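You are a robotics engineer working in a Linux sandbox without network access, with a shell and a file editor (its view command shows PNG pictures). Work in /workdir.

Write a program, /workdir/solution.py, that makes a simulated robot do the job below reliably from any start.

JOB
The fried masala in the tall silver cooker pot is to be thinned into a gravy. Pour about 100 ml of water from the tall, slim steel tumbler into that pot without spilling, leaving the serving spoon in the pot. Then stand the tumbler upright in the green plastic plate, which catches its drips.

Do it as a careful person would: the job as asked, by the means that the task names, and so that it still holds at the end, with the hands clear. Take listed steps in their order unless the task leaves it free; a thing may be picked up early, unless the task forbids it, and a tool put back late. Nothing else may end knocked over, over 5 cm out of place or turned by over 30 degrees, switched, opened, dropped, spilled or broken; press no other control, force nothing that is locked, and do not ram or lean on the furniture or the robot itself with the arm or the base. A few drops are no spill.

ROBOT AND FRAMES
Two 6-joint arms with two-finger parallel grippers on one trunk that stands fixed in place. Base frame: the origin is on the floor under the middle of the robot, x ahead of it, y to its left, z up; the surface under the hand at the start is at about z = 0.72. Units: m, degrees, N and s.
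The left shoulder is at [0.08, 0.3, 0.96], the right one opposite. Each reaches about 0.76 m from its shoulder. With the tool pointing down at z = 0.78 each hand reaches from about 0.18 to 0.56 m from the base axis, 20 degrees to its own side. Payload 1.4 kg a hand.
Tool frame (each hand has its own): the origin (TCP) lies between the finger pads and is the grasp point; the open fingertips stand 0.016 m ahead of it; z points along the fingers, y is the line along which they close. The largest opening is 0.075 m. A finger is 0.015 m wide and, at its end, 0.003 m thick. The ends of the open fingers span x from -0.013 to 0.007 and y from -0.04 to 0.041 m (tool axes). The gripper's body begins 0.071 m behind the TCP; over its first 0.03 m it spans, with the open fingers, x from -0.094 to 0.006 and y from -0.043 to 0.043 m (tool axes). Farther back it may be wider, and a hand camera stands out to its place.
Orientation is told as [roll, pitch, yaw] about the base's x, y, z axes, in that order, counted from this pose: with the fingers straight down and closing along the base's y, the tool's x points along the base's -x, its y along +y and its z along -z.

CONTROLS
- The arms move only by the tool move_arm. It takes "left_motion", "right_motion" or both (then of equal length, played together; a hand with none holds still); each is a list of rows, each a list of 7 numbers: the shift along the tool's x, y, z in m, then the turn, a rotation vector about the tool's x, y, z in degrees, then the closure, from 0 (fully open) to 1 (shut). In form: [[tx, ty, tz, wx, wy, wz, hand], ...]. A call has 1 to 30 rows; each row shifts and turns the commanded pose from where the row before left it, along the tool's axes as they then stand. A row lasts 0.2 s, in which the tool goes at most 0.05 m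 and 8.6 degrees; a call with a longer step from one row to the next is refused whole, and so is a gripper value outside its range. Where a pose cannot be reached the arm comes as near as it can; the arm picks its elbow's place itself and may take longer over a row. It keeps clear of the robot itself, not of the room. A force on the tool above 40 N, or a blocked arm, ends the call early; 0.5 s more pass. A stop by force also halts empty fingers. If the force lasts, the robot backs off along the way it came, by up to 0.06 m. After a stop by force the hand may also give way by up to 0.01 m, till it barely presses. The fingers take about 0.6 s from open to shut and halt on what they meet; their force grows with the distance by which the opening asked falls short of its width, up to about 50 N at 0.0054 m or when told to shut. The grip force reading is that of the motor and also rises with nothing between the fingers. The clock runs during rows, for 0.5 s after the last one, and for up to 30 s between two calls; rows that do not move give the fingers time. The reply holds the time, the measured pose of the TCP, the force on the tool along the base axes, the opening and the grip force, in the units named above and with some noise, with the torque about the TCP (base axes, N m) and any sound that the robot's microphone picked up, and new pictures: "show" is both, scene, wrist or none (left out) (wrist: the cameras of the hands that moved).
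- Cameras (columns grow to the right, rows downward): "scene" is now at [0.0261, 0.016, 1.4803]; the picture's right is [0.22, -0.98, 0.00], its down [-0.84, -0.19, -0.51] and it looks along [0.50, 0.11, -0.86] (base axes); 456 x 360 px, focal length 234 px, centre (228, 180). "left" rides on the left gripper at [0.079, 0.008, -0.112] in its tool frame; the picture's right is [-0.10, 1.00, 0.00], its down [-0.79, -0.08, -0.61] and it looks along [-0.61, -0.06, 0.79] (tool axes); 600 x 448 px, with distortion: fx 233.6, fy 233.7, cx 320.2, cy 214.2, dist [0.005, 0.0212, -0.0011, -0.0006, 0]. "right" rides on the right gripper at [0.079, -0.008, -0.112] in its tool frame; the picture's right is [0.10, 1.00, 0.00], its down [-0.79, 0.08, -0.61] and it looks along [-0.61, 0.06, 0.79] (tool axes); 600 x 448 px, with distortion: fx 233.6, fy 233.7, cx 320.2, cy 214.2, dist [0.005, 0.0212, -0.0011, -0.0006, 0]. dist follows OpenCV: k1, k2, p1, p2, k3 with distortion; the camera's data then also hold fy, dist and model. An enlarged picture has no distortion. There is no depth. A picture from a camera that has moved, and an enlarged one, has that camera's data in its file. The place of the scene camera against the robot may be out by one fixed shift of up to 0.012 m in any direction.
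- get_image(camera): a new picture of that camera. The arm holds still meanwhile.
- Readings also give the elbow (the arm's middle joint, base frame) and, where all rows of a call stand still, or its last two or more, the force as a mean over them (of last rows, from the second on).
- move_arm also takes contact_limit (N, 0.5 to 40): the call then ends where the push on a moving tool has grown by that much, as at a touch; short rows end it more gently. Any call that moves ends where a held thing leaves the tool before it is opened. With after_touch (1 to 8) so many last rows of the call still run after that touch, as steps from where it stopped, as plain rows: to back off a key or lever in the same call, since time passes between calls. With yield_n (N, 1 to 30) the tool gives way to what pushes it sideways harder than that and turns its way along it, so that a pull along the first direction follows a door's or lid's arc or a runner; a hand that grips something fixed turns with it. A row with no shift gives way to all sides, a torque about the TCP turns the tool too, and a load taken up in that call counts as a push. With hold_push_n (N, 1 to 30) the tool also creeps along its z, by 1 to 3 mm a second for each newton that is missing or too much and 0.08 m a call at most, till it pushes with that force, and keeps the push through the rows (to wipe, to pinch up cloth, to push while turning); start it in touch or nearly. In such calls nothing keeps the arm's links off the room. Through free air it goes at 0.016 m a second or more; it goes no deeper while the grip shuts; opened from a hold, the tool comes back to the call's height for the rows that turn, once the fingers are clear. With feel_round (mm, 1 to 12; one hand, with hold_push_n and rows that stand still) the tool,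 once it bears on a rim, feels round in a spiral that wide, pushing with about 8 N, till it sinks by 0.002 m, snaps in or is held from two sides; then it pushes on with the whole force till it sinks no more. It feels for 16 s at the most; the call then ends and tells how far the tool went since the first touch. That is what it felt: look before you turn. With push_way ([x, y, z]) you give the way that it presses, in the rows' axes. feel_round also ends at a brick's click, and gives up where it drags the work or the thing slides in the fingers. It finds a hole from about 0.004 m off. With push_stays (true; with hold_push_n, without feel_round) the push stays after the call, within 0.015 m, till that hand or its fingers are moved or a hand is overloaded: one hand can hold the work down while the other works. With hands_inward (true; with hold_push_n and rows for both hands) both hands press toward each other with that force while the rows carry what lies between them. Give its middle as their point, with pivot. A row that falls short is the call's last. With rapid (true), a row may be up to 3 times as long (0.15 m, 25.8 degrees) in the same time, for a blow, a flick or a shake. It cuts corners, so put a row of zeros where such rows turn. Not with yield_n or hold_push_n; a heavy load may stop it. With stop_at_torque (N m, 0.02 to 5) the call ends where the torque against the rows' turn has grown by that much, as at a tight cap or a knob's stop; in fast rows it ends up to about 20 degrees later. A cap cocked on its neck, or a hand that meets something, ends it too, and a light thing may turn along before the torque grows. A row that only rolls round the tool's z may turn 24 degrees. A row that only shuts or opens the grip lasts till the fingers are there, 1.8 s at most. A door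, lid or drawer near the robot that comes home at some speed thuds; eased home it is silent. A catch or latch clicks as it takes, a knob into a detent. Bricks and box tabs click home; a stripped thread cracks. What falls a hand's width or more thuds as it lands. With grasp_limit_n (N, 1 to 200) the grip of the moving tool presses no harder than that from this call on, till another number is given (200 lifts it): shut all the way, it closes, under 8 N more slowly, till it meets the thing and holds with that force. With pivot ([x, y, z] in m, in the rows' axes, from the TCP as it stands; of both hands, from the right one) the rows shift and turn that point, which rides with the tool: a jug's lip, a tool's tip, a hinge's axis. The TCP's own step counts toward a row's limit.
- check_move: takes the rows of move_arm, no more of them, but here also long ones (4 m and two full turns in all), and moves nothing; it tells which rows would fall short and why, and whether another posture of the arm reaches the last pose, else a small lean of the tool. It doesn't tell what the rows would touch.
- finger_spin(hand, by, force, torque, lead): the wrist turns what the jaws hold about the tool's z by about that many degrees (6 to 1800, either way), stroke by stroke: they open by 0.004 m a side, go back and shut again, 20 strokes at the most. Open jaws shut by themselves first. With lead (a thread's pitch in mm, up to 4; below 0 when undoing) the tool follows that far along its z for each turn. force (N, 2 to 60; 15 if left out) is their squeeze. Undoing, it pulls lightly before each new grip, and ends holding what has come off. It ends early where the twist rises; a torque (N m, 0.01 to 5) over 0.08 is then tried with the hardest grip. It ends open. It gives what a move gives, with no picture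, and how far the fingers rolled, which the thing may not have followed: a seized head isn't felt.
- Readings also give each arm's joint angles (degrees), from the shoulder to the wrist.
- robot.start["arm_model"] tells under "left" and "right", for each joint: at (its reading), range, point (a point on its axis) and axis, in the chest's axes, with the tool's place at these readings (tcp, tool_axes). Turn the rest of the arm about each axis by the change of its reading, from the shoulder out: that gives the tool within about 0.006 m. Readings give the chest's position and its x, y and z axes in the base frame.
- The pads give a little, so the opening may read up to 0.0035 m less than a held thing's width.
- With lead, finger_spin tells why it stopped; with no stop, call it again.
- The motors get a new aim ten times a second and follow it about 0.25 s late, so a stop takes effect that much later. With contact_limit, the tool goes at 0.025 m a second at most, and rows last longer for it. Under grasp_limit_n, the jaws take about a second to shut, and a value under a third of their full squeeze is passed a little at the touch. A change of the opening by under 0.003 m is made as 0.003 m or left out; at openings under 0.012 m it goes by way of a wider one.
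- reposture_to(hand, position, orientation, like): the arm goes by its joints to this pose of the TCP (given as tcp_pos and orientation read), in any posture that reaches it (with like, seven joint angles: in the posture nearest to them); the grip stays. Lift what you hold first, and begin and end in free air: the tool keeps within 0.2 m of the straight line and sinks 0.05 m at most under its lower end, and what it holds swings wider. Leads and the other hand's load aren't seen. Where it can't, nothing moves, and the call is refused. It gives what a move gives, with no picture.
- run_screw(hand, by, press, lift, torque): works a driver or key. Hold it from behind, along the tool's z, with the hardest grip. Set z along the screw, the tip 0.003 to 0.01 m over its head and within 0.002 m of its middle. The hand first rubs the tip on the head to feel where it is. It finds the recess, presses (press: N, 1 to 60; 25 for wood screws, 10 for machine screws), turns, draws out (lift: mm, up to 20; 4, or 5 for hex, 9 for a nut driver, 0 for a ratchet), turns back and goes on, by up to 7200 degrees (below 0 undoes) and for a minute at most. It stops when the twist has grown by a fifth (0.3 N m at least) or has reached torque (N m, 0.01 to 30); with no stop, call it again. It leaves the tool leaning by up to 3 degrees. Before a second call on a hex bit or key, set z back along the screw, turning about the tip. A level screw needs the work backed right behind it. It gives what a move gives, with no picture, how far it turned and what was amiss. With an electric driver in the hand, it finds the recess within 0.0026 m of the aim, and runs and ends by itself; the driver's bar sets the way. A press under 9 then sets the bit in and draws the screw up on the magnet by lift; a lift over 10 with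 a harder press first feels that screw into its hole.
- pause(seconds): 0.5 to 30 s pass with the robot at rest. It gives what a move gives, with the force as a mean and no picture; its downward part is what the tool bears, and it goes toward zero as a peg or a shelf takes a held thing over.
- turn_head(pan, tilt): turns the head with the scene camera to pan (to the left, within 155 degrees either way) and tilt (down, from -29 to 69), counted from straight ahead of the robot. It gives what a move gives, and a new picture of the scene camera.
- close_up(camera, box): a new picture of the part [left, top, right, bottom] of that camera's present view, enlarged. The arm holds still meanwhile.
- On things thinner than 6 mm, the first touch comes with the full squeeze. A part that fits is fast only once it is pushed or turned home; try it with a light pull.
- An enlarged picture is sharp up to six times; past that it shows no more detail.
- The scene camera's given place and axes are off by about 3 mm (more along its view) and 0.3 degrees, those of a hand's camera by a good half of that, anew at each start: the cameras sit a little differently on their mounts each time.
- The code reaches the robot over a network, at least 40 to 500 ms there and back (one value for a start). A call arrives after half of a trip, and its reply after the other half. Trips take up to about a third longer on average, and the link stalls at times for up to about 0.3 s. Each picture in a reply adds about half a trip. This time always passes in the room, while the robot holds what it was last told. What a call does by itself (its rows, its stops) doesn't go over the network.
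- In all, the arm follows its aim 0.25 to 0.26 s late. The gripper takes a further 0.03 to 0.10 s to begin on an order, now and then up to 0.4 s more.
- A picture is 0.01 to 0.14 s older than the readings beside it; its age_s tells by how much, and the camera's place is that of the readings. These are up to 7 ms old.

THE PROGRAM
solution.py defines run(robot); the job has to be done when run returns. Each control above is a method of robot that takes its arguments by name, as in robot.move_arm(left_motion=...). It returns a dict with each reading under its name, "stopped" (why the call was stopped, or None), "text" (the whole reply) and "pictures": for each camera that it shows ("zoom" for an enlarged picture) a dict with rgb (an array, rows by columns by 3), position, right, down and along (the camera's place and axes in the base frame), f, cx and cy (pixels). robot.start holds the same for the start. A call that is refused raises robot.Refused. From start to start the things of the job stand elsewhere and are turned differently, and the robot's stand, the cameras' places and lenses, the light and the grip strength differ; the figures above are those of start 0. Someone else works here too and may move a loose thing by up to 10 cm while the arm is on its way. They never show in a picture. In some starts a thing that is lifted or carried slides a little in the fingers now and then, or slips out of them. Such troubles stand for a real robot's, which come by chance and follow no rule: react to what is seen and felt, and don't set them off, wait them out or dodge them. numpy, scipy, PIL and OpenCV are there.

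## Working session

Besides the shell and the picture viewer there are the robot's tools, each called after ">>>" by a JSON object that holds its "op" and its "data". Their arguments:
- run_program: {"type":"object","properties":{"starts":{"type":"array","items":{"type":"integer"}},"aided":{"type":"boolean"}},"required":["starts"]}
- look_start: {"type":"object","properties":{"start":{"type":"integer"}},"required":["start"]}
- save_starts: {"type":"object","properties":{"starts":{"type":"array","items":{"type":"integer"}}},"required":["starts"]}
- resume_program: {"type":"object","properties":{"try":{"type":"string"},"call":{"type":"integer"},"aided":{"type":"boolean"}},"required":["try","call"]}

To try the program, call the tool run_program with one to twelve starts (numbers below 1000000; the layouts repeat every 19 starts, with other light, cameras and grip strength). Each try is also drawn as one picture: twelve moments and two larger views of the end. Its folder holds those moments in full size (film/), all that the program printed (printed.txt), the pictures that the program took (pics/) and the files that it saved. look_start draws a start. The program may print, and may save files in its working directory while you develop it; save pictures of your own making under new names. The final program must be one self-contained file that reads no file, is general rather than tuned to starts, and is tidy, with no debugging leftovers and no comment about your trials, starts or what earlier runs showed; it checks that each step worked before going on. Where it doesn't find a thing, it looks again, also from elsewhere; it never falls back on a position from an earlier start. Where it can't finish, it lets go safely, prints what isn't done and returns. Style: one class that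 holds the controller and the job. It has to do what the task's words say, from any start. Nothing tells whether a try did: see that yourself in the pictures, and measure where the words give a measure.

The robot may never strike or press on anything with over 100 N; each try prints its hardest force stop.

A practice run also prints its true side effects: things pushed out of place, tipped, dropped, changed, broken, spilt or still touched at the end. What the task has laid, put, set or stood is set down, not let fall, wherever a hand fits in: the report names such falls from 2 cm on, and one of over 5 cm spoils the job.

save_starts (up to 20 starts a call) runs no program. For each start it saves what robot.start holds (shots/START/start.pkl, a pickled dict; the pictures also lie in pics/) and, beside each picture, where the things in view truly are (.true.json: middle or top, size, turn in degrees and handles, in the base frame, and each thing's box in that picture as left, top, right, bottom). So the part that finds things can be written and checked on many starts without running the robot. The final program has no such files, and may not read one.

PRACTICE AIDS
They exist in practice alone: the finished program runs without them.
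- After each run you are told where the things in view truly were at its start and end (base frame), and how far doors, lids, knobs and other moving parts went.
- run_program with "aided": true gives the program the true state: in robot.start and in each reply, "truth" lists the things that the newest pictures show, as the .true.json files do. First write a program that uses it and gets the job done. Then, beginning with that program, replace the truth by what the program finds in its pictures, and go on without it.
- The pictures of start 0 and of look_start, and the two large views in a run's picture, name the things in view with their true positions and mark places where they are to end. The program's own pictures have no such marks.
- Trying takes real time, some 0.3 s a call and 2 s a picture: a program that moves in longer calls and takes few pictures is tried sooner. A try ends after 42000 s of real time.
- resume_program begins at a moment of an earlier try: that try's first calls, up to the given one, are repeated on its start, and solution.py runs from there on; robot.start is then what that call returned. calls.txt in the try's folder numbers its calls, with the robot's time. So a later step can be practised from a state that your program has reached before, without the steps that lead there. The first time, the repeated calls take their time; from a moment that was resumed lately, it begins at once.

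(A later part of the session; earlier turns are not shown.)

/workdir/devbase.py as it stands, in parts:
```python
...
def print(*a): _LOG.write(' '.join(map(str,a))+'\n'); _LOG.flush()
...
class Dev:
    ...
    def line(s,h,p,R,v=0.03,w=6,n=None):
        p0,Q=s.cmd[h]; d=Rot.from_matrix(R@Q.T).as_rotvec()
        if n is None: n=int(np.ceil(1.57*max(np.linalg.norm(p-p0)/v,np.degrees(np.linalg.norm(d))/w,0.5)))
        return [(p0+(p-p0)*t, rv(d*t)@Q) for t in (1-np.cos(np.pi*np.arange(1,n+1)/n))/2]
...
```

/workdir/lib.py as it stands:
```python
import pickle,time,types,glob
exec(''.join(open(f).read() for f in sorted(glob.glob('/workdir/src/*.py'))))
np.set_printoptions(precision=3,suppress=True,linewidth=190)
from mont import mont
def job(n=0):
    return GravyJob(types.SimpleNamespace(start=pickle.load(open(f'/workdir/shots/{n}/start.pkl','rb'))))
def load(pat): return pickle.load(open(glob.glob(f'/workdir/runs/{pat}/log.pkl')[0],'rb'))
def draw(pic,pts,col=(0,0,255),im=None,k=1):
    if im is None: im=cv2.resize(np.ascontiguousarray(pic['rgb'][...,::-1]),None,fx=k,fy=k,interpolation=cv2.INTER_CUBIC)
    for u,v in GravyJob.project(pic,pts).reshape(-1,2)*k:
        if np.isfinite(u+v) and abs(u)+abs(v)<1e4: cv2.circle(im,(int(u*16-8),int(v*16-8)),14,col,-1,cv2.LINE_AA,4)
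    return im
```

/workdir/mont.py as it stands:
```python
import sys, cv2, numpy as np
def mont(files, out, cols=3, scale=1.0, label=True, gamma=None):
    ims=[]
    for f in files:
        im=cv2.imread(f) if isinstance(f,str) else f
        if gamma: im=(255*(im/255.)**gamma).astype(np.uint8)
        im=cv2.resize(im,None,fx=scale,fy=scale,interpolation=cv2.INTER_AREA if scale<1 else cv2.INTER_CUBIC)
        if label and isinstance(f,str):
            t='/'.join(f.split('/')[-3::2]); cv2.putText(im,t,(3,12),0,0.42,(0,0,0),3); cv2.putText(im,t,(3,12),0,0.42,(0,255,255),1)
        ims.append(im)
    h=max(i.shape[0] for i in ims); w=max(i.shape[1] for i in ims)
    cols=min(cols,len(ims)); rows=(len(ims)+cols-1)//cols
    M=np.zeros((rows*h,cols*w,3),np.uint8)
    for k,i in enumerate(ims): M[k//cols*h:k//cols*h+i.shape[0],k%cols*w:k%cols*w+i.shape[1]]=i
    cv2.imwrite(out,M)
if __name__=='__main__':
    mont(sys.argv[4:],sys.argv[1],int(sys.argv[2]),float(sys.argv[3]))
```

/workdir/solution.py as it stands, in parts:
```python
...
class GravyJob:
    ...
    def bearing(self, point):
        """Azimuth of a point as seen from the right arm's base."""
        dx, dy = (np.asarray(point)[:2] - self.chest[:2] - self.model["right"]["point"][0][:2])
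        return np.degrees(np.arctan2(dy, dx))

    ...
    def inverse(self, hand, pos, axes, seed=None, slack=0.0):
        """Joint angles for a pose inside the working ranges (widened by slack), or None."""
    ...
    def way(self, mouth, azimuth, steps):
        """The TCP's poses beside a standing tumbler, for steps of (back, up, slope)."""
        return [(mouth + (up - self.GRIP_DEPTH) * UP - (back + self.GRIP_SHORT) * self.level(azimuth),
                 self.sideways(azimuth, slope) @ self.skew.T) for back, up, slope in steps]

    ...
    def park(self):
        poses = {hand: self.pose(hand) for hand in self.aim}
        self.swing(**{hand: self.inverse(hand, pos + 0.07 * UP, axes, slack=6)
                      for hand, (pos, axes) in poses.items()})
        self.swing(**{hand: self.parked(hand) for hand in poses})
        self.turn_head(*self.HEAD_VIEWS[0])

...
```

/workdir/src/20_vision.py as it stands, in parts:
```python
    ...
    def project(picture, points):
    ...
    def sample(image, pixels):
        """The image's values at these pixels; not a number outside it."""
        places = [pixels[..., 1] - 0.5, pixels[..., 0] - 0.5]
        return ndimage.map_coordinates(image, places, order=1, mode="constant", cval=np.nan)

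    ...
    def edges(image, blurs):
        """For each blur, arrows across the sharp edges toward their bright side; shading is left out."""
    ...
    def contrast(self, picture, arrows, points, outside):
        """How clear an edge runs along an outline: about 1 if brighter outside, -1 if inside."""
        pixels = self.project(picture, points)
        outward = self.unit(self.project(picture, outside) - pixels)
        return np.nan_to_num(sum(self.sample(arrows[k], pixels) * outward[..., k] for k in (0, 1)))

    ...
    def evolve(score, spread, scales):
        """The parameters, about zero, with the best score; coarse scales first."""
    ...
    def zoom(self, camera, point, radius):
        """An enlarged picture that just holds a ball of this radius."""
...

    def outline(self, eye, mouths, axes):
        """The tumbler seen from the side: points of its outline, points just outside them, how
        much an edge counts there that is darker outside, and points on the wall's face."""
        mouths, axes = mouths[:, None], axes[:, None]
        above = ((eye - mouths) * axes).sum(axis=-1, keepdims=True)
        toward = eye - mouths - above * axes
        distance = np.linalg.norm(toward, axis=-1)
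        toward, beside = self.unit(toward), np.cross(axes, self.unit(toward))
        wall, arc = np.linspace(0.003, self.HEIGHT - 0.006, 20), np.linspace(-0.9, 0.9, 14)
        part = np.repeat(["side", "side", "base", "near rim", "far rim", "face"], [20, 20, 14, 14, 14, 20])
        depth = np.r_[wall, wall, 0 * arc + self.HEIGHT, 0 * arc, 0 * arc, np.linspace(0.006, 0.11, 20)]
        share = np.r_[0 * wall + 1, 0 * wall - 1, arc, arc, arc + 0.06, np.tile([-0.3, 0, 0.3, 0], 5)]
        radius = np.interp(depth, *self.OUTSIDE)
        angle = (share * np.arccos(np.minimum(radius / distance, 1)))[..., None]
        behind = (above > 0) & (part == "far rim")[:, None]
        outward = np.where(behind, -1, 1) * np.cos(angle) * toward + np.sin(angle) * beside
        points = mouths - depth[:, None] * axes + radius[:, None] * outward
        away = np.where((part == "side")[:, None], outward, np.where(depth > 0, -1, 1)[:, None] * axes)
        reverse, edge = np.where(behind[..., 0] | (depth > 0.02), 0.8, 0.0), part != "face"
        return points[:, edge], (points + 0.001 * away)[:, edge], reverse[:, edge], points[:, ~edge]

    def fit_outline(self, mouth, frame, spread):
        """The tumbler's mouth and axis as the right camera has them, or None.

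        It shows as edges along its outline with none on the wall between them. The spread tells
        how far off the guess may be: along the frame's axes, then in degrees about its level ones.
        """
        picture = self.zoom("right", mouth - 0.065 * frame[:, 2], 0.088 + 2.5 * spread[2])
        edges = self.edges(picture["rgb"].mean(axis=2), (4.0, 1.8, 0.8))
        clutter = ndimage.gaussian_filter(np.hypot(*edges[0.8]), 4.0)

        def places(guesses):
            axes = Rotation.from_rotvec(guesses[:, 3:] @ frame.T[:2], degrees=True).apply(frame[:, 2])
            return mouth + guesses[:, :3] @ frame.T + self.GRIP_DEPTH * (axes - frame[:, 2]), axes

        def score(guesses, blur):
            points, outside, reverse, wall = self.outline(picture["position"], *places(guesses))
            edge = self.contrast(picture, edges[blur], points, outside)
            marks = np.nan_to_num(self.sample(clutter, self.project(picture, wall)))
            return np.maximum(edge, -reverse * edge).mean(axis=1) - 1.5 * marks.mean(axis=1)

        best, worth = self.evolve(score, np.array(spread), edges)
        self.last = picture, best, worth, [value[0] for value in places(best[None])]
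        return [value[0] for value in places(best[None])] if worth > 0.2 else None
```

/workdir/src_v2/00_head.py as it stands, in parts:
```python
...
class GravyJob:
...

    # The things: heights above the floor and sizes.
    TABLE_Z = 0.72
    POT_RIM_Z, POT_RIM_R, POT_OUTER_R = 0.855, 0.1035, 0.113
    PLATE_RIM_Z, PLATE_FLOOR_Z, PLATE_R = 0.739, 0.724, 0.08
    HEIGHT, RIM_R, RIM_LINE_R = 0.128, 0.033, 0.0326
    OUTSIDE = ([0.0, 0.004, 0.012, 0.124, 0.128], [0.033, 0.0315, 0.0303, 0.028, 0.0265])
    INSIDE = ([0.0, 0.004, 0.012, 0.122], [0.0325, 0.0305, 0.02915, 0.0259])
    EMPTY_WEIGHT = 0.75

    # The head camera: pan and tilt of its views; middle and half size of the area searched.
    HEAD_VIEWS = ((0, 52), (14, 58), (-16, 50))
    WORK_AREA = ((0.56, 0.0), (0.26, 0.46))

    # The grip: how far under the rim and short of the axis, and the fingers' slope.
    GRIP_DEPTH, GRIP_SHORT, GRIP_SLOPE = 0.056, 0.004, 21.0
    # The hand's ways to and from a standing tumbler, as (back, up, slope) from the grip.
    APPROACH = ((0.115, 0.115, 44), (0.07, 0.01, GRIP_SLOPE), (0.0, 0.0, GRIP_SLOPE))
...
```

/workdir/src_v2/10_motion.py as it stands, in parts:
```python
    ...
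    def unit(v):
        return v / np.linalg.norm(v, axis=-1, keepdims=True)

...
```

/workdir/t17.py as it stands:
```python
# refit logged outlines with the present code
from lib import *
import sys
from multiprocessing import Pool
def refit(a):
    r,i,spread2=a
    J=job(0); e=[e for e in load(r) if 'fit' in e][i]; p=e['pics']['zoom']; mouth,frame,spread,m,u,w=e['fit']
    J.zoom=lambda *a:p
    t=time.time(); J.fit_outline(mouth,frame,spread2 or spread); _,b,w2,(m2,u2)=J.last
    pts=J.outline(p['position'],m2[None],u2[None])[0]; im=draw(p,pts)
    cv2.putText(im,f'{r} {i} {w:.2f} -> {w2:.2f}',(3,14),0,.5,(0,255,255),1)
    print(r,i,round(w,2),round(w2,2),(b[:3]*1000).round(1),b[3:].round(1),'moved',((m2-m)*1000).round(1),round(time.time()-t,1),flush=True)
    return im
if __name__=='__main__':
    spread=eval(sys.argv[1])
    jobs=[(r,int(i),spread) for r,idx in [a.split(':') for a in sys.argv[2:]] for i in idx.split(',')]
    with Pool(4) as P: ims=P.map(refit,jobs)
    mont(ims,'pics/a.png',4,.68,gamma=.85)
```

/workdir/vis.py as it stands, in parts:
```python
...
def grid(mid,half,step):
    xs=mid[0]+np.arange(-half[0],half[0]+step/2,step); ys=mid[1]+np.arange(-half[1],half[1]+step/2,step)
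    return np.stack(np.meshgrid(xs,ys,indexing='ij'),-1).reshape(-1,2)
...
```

View /workdir/pics/a.png

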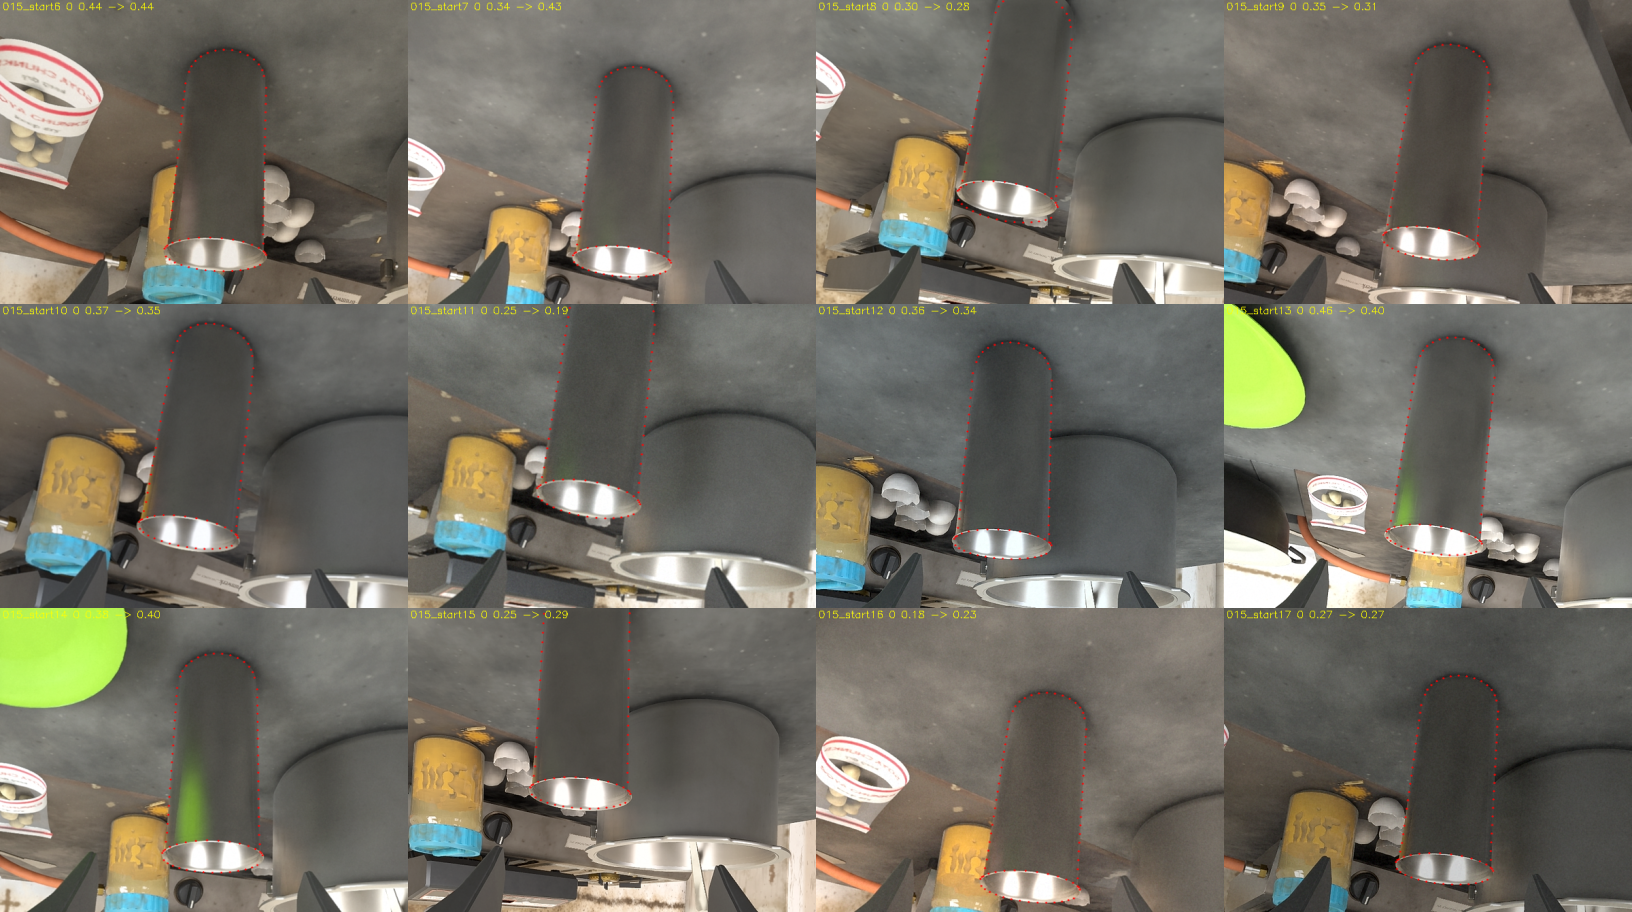

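```bash
cd /workdir; python3 - <<'E'
s=open('src/20_vision.py').read()
s=s.replace('''        clutter = ndimage.gaussian_filter(np.hypot(*edges[0.8]), 4.0)
''','''        clutter = ndimage.gaussian_filter(np.hypot(*edges[0.8]), 4.0)
        clutter = np.maximum(clutter - 1.3 * np.percentile(clutter, 25), 0)
''')
open('src/20_vision.py','w').write(s)
E
cat > t19.py <<'E'
# false locks: guess shifted sideways
from lib import *
from multiprocessing import Pool
def f(s):
    J=job(0); F=[e for e in load(f'015_start{s}') if 'fit' in e]; o=[]
    e=F[0]; p=e['pics']['zoom']; mouth,frame,spread,m,u,w=e['fit']; J.zoom=lambda *a:p
    J.fit_outline(mouth,frame,(0.012,0.015,0.017,3,4)); m0=J.last[3][0]; o.append(round(float(J.last[2]),2))
    for d in ((0,.08),(0,-.08),(.08,0),(-.06,0.05)):
        J.fit_outline(mouth+frame[:,:2]@d,frame,(0.012,0.015,0.017,3,4)); o.append((round(float(J.last[2]),2),int(1000*np.linalg.norm(J.last[3][0]-m0))))
    print(s,o,flush=True)
with Pool(2) as P: P.map(f,range(6,18))
E
python3 t19.py; grep -h 'search tumbler' runs/01[05]*/dev.txt runs/009*/dev.txt | grep -c None;  grep -h 'search tumbler' runs/01[05]*/dev.txt runs/009*/dev.txt | wc -l; grep 'search tumbler' runs/0*/dev.txt | grep None | head -20
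```

```text
6 [0.51, (0.12, 73), (0.18, 84), (0.29, 59), (0.4, 0)]
8 [0.31, (0.25, 81), (0.11, 92), (0.22, 76), (0.16, 80)]
7 [0.48, (0.08, 59), (0.09, 100), (0.27, 59), (0.18, 41)]
9 [0.39, (0.12, 109), (0.12, 65), (0.24, 56), (0.17, 97)]
10 [0.39, (0.16, 81), (0.08, 75), (0.26, 69), (0.2, 83)]
12 [0.44, (0.2, 79), (0.13, 54), (0.25, 69), (0.25, 71)]
11 [0.31, (0.22, 103), (0.09, 90), (0.17, 107), (0.19, 78)]
13 [0.47, (0.14, 68), (0.12, 117), (0.27, 48), (0.21, 56)]
14 [0.4, (0.17, 73), (0.11, 97), (0.27, 68), (0.22, 40)]
16 [0.36, (0.13, 68), (0.12, 90), (0.2, 104), (0.18, 65)]
15 [0.31, (0.19, 106), (0.26, 0), (0.11, 85), (0.19, 89)]
17 [0.39, (0.16, 68), (0.08, 82), (0.21, 63), (0.15, 88)]
5
53
runs/009_start0/dev.txt:search tumbler [0.541 0.009] None
runs/009_start1/dev.txt:search tumbler [ 0.652 -0.044] None
runs/009_start2/dev.txt:search tumbler [ 0.673 -0.047] None
runs/010_start0/dev.txt:search tumbler [0.541 0.009] None
runs/011_start0/dev.txt:search tumbler [0.541 0.009] None
runs/012_start0/dev.txt:search tumbler [0.541 0.009] None
runs/015_start17/dev.txt:search tumbler [ 0.571 -0.347] None
```

```bash
cd /workdir; python3 t17.py None 015_start6:1,4,6,7 015_start14:1,4,5,6 015_start17:1,4,6,7 015_start7:1,4,6,7 | sort
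```

```text
015_start14 1 0.59 0.6 [-2.1  1.4 -0.2] [ 0.7 -2.4] moved [0.7 0.4 0.2] 3.3
015_start14 4 0.61 0.52 [-0.9  0.7  0.2] [ 0.1 -0.2] moved [ 0.  -0.1  0.2] 3.4
015_start14 5 0.6 0.48 [ 0.7 -0.1  1. ] [1.1 0.4] moved [ 0.1  0.2 -0.1] 3.2
015_start14 6 0.53 0.34 [ 2.7  0.3 10.1] [-1.1  1. ] moved [ 5.1  6.8 -1.8] 3.7
015_start17 1 0.58 0.56 [-2.8  0.7  3.7] [ 0.3 -1.9] moved [1.2 0.7 0.4] 3.6
015_start17 4 0.57 0.47 [-0.  -2.1  1.1] [0.  0.4] moved [ 0.  -0.1 -0. ] 3.3
015_start17 6 0.42 0.29 [1.7 0.5 6.8] [-0.8 -3.4] moved [ 0.1 -0.4  0.1] 3.8
015_start17 7 0.44 0.34 [-1.5 -0.4  2.8] [ 0.1 -3. ] moved [-0.2  0.1 -0.1] 3.5
015_start6 1 0.57 0.54 [2.3 1.4 9.3] [0.7 0.5] moved [2.8 0.9 1.5] 3.6
015_start6 4 0.55 0.47 [-0.4  1.1  0.8] [0.  0.2] moved [0.2 0.1 0.3] 3.3
015_start6 6 0.57 0.42 [0.2 1.  1.5] [-0.2  1. ] moved [-0.   1.4  0.3] 3.3
015_start6 7 0.58 0.44 [-0.7 -1.5 -0.5] [-0.3  0.3] moved [-0.2 -0.1  0. ] 3.4
015_start7 1 0.62 0.62 [-2.4  2.  -3.3] [ 1.3 -4.2] moved [0.8 0.7 0.2] 3.6
015_start7 4 0.59 0.42 [-1.4  1.1  2.2] [ 0.  -0.6] moved [-1.4 -1.1  1.6] 3.5
015_start7 6 0.51 0.44 [-1.2  0.2  2.6] [-0.4  0.8] moved [-0.  -0.2 -0. ] 3.0
015_start7 7 0.5 0.38 [ 2.1 -0.4  2.9] [ 1.4 -2.3] moved [-0.3  0.1  0.1] 3.0
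```

View /workdir/pics/a.png

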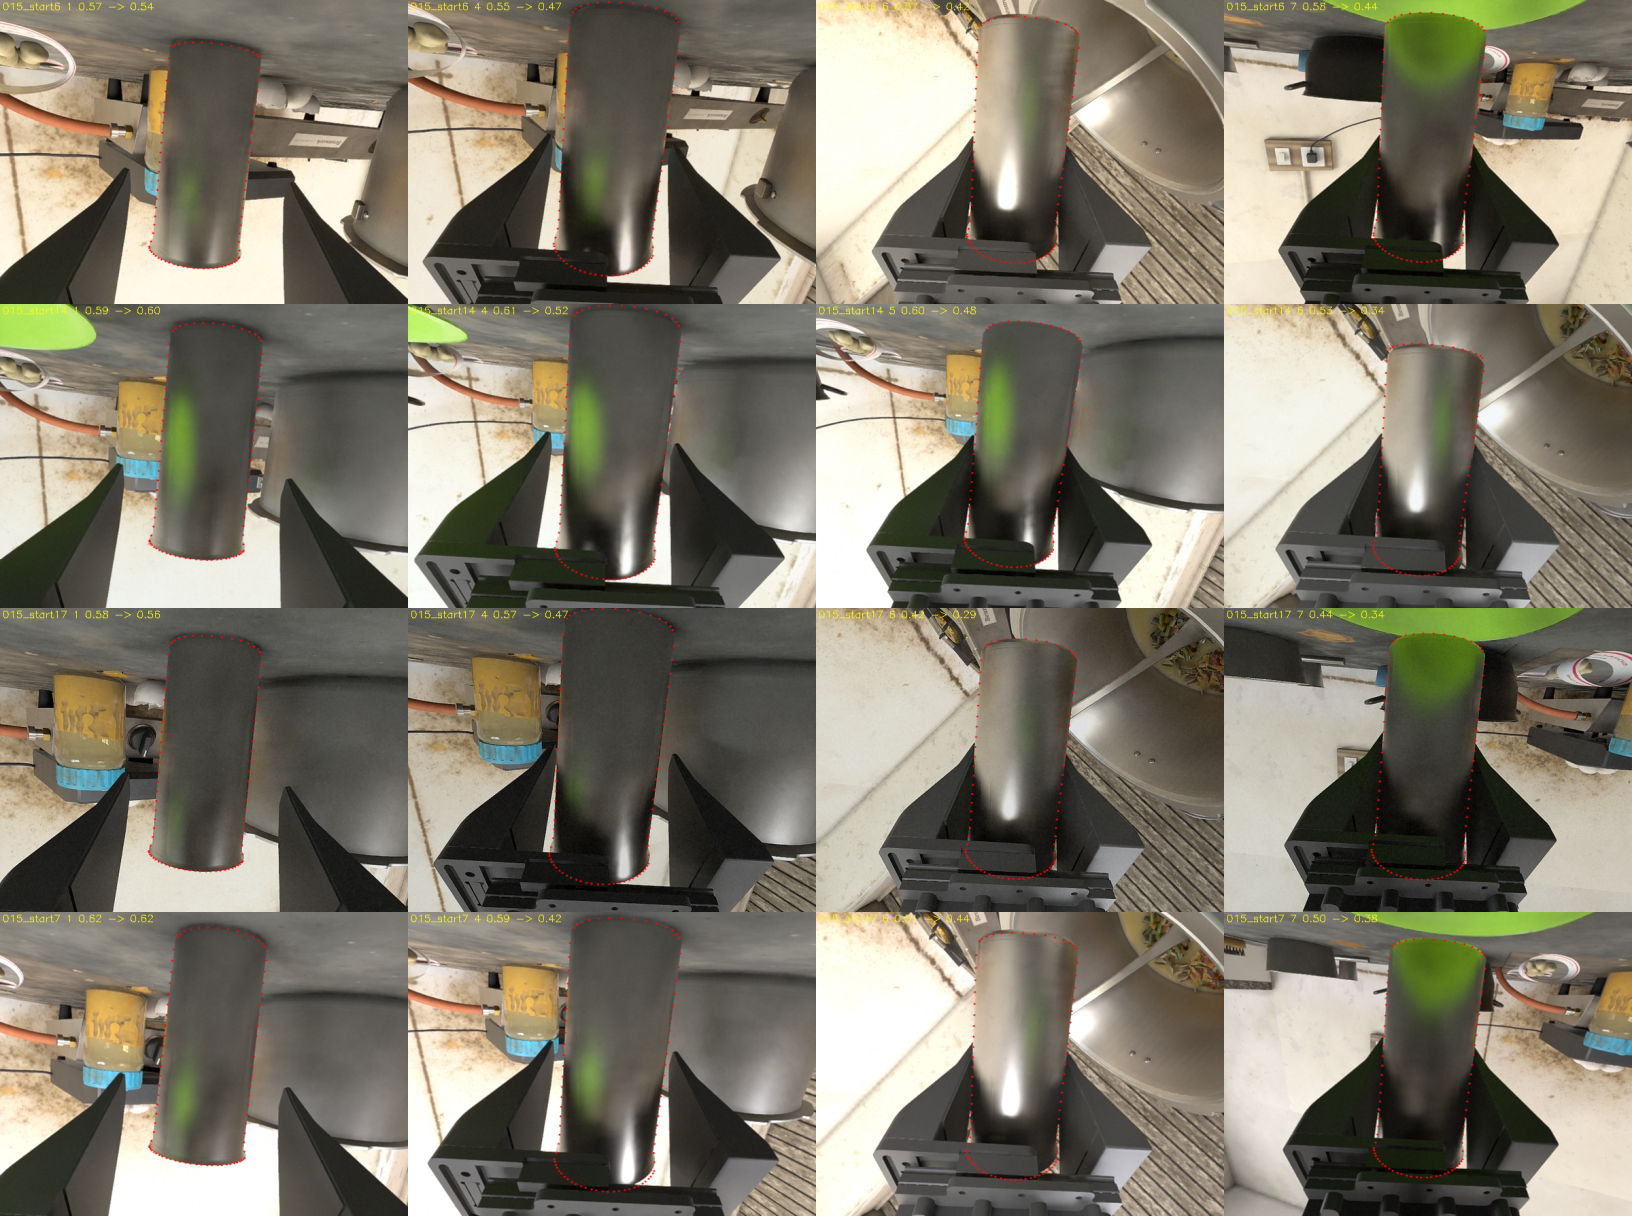

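```bash
cd /workdir; python3 - <<'E'
s=open('src/20_vision.py').read()
a=s.index("    def outline(self")
s=s[:a]+'''    def outline(self, eye, mouths, axes):
        """The tumbler seen from the side: points of its outline, points just outside them, how
        much an edge counts there that is darker outside, and points on the wall's face."""
        mouths, axes = mouths[:, None], axes[:, None]
        above = ((eye - mouths) * axes).sum(axis=-1, keepdims=True)
        toward = eye - mouths - above * axes
        distance = np.linalg.norm(toward, axis=-1)
        toward, beside = self.unit(toward), np.cross(axes, self.unit(toward))
        part = self.OUTLINE_PARTS
        side, arc = np.linspace(0.003, self.HEIGHT - 0.006, 20), np.linspace(-0.9, 0.9, 14)
        depth = np.r_[side, side, 0 * arc + self.HEIGHT, 0 * arc, 0 * arc, np.linspace(0.006, 0.11, 20)]
        share = np.r_[0 * side + 1, 0 * side - 1, arc, arc, arc + 0.06, np.tile([-0.3, 0, 0.3, 0], 5)]
        radius = np.interp(depth, *self.OUTSIDE)
        angle = (share * np.arccos(np.minimum(radius / distance, 1)))[..., None]
        behind = (above > 0) & (part == "far rim")[:, None]
        outward = np.where(behind, -1, 1) * np.cos(angle) * toward + np.sin(angle) * beside
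        points = mouths - depth[:, None] * axes + radius[:, None] * outward
        away = np.where((part == "side")[:, None], outward, np.where(depth > 0, -1, 1)[:, None] * axes)
        reverse, edge = np.where(behind[..., 0] | (depth > 0.02), 0.8, 0.0), part != "face"
        return points[:, edge], (points + 0.001 * away)[:, edge], reverse[:, edge], points[:, ~edge]

    def fit_outline(self, mouth, frame, spread, least):
        """The tumbler's mouth and axis as the right camera has them, or None.

        It shows as edges along its outline with none on the wall between them; from close by the
        gripper hides its rim. The spread tells how far off the guess may be: along the frame's
        axes, then in degrees about its level ones.
        """
        picture = self.zoom("right", mouth - 0.065 * frame[:, 2], 0.088 + 2.5 * spread[2])
        edges = self.edges(picture["rgb"].mean(axis=2), (4.0, 1.8, 0.8))
        clutter = ndimage.gaussian_filter(np.hypot(*edges[0.8]), 4.0)
        clutter = np.maximum(clutter - 1.3 * np.percentile(clutter, 25), 0)
        close = np.linalg.norm(np.cross(picture["position"] - mouth, frame[:, 2])) < 0.148
        weights = [0.2 if close and "rim" in part else 1.0 for part in self.OUTLINE_PARTS if part != "face"]

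        def places(guesses):
            axes = Rotation.from_rotvec(guesses[:, 3:] @ frame.T[:2], degrees=True).apply(frame[:, 2])
            return mouth + guesses[:, :3] @ frame.T + self.GRIP_DEPTH * (axes - frame[:, 2]), axes

        def score(guesses, blur):
            points, outside, reverse, face = self.outline(picture["position"], *places(guesses))
            edge = self.contrast(picture, edges[blur], points, outside)
            marks = 0 if close else np.nan_to_num(self.sample(clutter, self.project(picture, face))).mean(axis=1)
            return np.average(np.maximum(edge, -reverse * edge), axis=1, weights=weights) - 1.5 * marks

        best, worth = self.evolve(score, np.array(spread), edges)
        self.last = picture, best, worth, [value[0] for value in places(best[None])]
        return [value[0] for value in places(best[None])] if worth > least else None
'''
open('src/20_vision.py','w').write(s)
s=open('src/00_head.py').read()
s=s.replace('''    EMPTY_WEIGHT = 0.75
''','''    OUTLINE_PARTS = np.repeat(["side", "base", "near rim", "far rim", "face"], [40, 14, 14, 14, 20])
    EMPTY_WEIGHT = 0.75
''')
open('src/00_head.py','w').write(s)
E
sed -i 's/spread2 or spread)/spread2 or spread,0)/' t17.py
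python3 t17.py None 015_start6:3,4,6,7 015_start14:3,4,5,6 015_start17:3,4,6,7 015_start7:3,4,6,7 | sort
cat > t19.py <<'E'
from lib import *
from multiprocessing import Pool
def f(s):
    J=job(0); F=[e for e in load(f'015_start{s}') if 'fit' in e]
    for k in (1,2):
        o=[]; e=F[k]; p=e['pics']['zoom']; mouth,frame,spread,m,u,w=e['fit']; J.zoom=lambda *a:p
        J.fit_outline(mouth,frame,spread,0); m0=J.last[3][0]; o.append(round(float(J.last[2]),2))
        for d in ((0,.06),(0,-.04),(.06,0)):
            J.fit_outline(mouth+frame[:,:2]@d,frame,spread,0); o.append((round(float(J.last[2]),2),int(1000*np.linalg.norm(J.last[3][0]-m0))))
        print(s,k,o,flush=True)
with Pool(2) as P: P.map(f,(6,7,9,10,12,14,17))
E
python3 t19.py; cut -c1-330 runs/015_start13/dev.txt | grep -v inspect | head -30
```

```text
015_start14 3 0.63 0.58 [1.3 1.1 2.7] [-0.   0.9] moved [0.6 0.3 0.5] 3.0
015_start14 4 0.61 0.61 [-0.9  0.8  0.1] [ 0.1 -0.2] moved [-0.   0.   0.1] 2.6
015_start14 5 0.6 0.63 [0.8 0.  1. ] [0.9 0.4] moved [ 0.2  0.6 -0.1] 2.9
015_start14 6 0.53 0.57 [-1.6  0.4 11.6] [-1.  -4.2] moved [-0.2 -0.7  0.3] 2.9
015_start17 3 0.58 0.48 [-0.5 -1.9  1.6] [-0.1  0.2] moved [-0.   0.  -0.1] 2.7
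015_start17 4 0.57 0.58 [-0.3 -2.1  1.2] [-0.   0.1] moved [-0.5 -0.4  0. ] 2.8
015_start17 6 0.42 0.4 [1.7 0.5 6.8] [-0.8 -3.3] moved [ 0.1 -0.4  0.1] 2.9
015_start17 7 0.44 0.46 [-1.3 -0.4  2.7] [ 0.2 -3. ] moved [ 0.   0.  -0.1] 3.0
015_start6 3 0.6 0.51 [-0.6  0.3  1.1] [-0.   0.4] moved [1.3 0.6 1. ] 2.9
015_start6 4 0.55 0.54 [-0.4  1.1  0.7] [0.  0.1] moved [0.1 0.1 0.3] 3.0
015_start6 6 0.57 0.56 [0.1 1.  1.6] [-0.3  0.8] moved [-0.2  1.2  0.3] 2.9
015_start6 7 0.58 0.58 [-0.8 -1.5 -0.5] [-0.3  0.2] moved [-0.4 -0.1 -0. ] 3.0
015_start7 3 0.63 0.54 [-0.6  0.5  0.2] [0.  0.1] moved [-0.3 -0.2 -0.3] 3.0
015_start7 4 0.59 0.6 [-0.5  1.2  0.3] [-0.   0.1] moved [-0.   0.  -0.1] 3.0
015_start7 6 0.51 0.55 [-1.2  0.2  2.6] [-0.4  0.8] moved [-0.  -0.1 -0. ] 2.7
015_start7 7 0.5 0.53 [ 1.8 -0.5  3. ] [ 1.5 -2.5] moved [-0.8  0.2  0.2] 2.8
7 1 [0.62, (0.14, 62), (0.55, 0), (0.46, 0)]
6 1 [0.54, (0.43, 3), (0.47, 0), (0.41, 0)]
7 2 [0.67, (0.13, 62), (-0.01, 22), (0.19, 61)]
6 2 [0.54, (0.03, 61), (0.01, 24), (0.15, 54)]
9 1 [0.52, (0.08, 65), (0.45, 0), (0.27, 61)]
10 1 [0.66, (0.15, 72), (0.59, 0), (0.53, 0)]
9 2 [0.55, (0.04, 41), (0.03, 61), (0.17, 59)]
10 2 [0.65, (0.05, 58), (0.33, 0), (0.18, 60)]
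12 1 [0.51, (0.1, 82), (0.44, 0), (0.29, 68)]
14 1 [0.6, (0.11, 61), (0.53, 0), (0.32, 9)]
12 2 [0.57, (0.1, 64), (0.01, 25), (0.18, 58)]
14 2 [0.64, (0.13, 63), (0.03, 25), (0.15, 60)]
17 1 [0.56, (0.16, 72), (0.49, 0), (0.25, 51)]
17 2 [0.6, (0.14, 61), (0.01, 25), (0.17, 59)]
search pot [0.56 0.  ] [0.5268 0.1958]
search plate [0.56 0.  ] [ 0.4684 -0.2553]
search tumbler [0.56 0.  ] [ 0.4215 -0.0725]
outline sight_standing d [ 5.8 11.9 -3.5] lean [ 3.3 -1.9] score 0.46 tool [-39.7   9.2 133.8] mouth [ 0.4243 -0.0634  0.8444] true [0.424, -0.067, 0.784] 0
   text: ["right hand out of reach, approached as far as the arm can: row 3 (row 3: the arm would meet the robot's body; short by 0.004 m and 1.0 degrees)"]
LETGO ine 720, in reach_tumbler
    self.glide(self.way(*self.station, self.APPROACH[1:2]))
    ~~~~~~~~~~^^^^^^^^^^^^^^^^^^^^^^^^^^^^^^^^^^^^^^^^^^^^^
  File "solution.py", line 955, in glide
    super().glide(*a, **k); s.rep('  glide')
    ~~~~~~~~~~~~~^^^^^^^^^
  File "solution.py", line 237, in glide
    raise RuntimeError("an arm was stopped on its way")
RuntimeError: an arm was stopped on its way

   text: ["right hand out of reach, approached as far as the arm can: row 1 (row 1: the arm would meet the robot's body; short by 0.003 m and 0.0 degrees)"]
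TROUBLE  above exception, another exception occurred:

Traceback (most recent call last):
  File "solution.py", line 991, in g
    try: f()
         ~^^
  File "solution.py", line 750, in take_tumbler
    self.let_go()
    ~~~~~~~~~~~^^
  File "solution.py", line 987, in let_go
    say('LETGO', traceback.format_exc()[-400:]); super().let_go()
                                                 ~~~~~~~~~~~~~~^^
  File "solution.py", line 889, in let_go
    self.release()
```

```bash
cd /workdir; cat > e7.py <<'E'

import pickle
def run(robot):
    J = GravyJob(robot); J.park(); out = []
    rng = np.random.default_rng(1)
    P0, A0 = J.sent['right']
    n = 0
    while n < 260:
        m = np.array([rng.uniform(.33, .52), rng.uniform(-.3, .12), .848]); sw = rng.choice([-25, -12, 0, 12, 25, 40])
        az = J.bearing(m) + sw
        step = [(0.07, 0.01, 21), (0.115, 0.115, 52), (0.07, 0.03, 40), (0.0, 0.0, 21)][rng.choice([0, 0, 0, 1, 2, 3])]
        pos, axes = J.way(m, az, [step])[0]
        q = J.inverse('right', pos, axes, slack=6)
        if q is None: continue
        n += 1
        row = [*map(float, A0.T @ (pos - P0)), *map(float, Rotation.from_matrix(A0.T @ axes).as_rotvec(degrees=True)), 0.0]
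        r = robot.check_move(right_motion=[row])
        out.append((m, sw, step, pos, axes, q, r['text']))
    pickle.dump(out, open('probe.pkl', 'wb'))
E
cat src/*.py e7.py > solution.py
```

```text
(no output)
```

>>> {"op": "run_program", "data": {"starts": [13], "aided": true}}

```text
start 13: the program ran to its end; ended at 80 s after 263 calls; force stops 0; side effects: none; picture: runs/016_start13/film.png
truly, at the start (base frame, m): steel tumbler middle [0.424, -0.067, 0.784], turned -8.0 degrees; pressure cooker pot middle [0.53, 0.2, 0.788], turned 90.0 degrees; green plastic plate middle [0.473, -0.251, 0.729], turned 154.0 degrees; steel serving spoon middle [0.547, 0.232, 0.812], turned 61.0 degrees; aluminium cover plate middle [0.758, -0.315, 0.801], turned -90.0 degrees; matchbox middle [0.722, 0.428, 0.727], turned -42.0 degrees; black iron pot middle [0.758, -0.315, 0.764], turned -90.0 degrees; soya chunk middle [0.719, -0.132, 0.728], turned -171.0 degrees; eggshell half middle [0.726, 0.139, 0.732], turned 110.0 degrees; soya chunk middle [0.739, -0.154, 0.728], turned 108.0 degrees; open soya chunk packet middle [0.735, -0.146, 0.734]; eggshell half middle [0.679, 0.059, 0.732], turned -150.0 degrees; eggshell half middle [0.713, 0.093, 0.732], turned 160.0 degrees; soya chunk middle [0.739, -0.133, 0.727], turned 52.0 degrees; soya chunk middle [0.757, -0.152, 0.729], turned 11.0 degrees; eggshell half middle [0.773, 0.159, 0.732], turned -40.0 degrees
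truly, at the end (base frame, m): steel tumbler middle [0.424, -0.067, 0.784], turned -8.0 degrees; pressure cooker pot middle [0.53, 0.2, 0.788], turned 90.0 degrees; green plastic plate middle [0.473, -0.251, 0.729], turned 154.0 degrees; aluminium cover plate middle [0.758, -0.315, 0.801], turned -90.0 degrees; steel mixing bowl middle [0.73, -0.62, 0.751], turned -90.0 degrees; black iron pot middle [0.758, -0.315, 0.764], turned -90.0 degrees; steel serving spoon middle [0.547, 0.232, 0.812], turned 61.0 degrees
```

```bash
cd /workdir; cat > t20.py <<'E'
from lib import *
import collections,re
import matplotlib; matplotlib.use('Agg'); import matplotlib.pyplot as plt
D=pickle.load(open('runs/016_start13/probe.pkl','rb'))
print(collections.Counter(re.sub(r'[-0-9.]+','#',d[-1])[:200] for d in D))
bad=np.array(['body' in d[-1] or 'itself' in d[-1] for d in D]); oth=np.array(['short' in d[-1] for d in D])&~bad
W=np.array([d[3]-0.2*d[4][:,2] for d in D]); Q=np.array([d[5] for d in D])
f,ax=plt.subplots(1,3,figsize=(15,5)); c=np.where(bad,'r',np.where(oth,'orange','g'))
ax[0].scatter(W[:,0],W[:,1],c=c); ax[0].grid(); ax[1].scatter(Q[:,2],Q[:,3],c=c); ax[1].grid(); ax[2].scatter(Q[:,0],Q[:,2],c=c);ax[2].grid(); plt.tight_layout(); plt.savefig('pics/a.png')
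E
python3 t20.py
```

```text
Traceback (most recent call last):
  File "/workdir/t20.py", line 3, in <module>
    import matplotlib; matplotlib.use('Agg'); import matplotlib.pyplot as plt
    ^^^^^^^^^^^^^^^^^
ModuleNotFoundError: No module named 'matplotlib'
```

```bash
cd /workdir; cat > t20.py <<'E'
from lib import *
import collections,re
D=pickle.load(open('runs/016_start13/probe.pkl','rb'))
print(collections.Counter(re.sub(r'[-0-9.]+','#',d[-1])[:260] for d in D))
bad=np.array(['body' in d[-1] or 'itself' in d[-1] for d in D]); oth=np.array(['short' in d[-1] for d in D])&~bad
W=np.array([d[3]-0.2*d[4][:,2] for d in D]); Q=np.array([d[5] for d in D])
ims=[]
for X,Y,xl,yl in ((W[:,0],W[:,1],np.arange(.05,.41,.05),np.arange(-.45,.11,.05)),(Q[:,2],Q[:,3],np.arange(120,181,10),np.arange(-90,91,20)),(Q[:,0],Q[:,2],np.arange(-60,121,20),np.arange(120,181,10))):
    im=np.full((500,500,3),255,np.uint8); fx=lambda x:int(20+470*(x-xl[0])/(xl[-1]-xl[0])); fy=lambda y:int(480-470*(y-yl[0])/(yl[-1]-yl[0]))
    for x in xl: cv2.line(im,(fx(x),0),(fx(x),490),(220,)*3); cv2.putText(im,f'{x:.2f}' if xl[-1]<1 else str(x),(fx(x)-12,497),0,.35,(0,0,0))
    for y in yl: cv2.line(im,(0,fy(y)),(500,fy(y)),(220,)*3); cv2.putText(im,f'{y:.2f}' if yl[-1]<1 else str(y),(0,fy(y)),0,.35,(0,0,0))
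    for x,y,b,o,d in zip(X,Y,bad,oth,D): cv2.circle(im,(fx(x),fy(y)),4,(0,0,255) if b else (0,160,255) if o else (0,160,0),-1 if d[2][2]==21 else 1)
    ims.append(im)
mont(ims,'pics/a.png',3)
E
python3 t20.py
```

```text
Counter({'every row is in reach': 254, "right hand would fall short: row # (row #: the arm would meet the robot's body; short by # m and # degrees; no clear posture reaches the last pose from here; it does with the tool turned by [#, #, #] degrees about the base axes)": 5, "right hand would fall short: row # (row #: the arm would meet the robot's body; short by # m and # degrees; another posture of the arm reaches the last pose)": 1})
```

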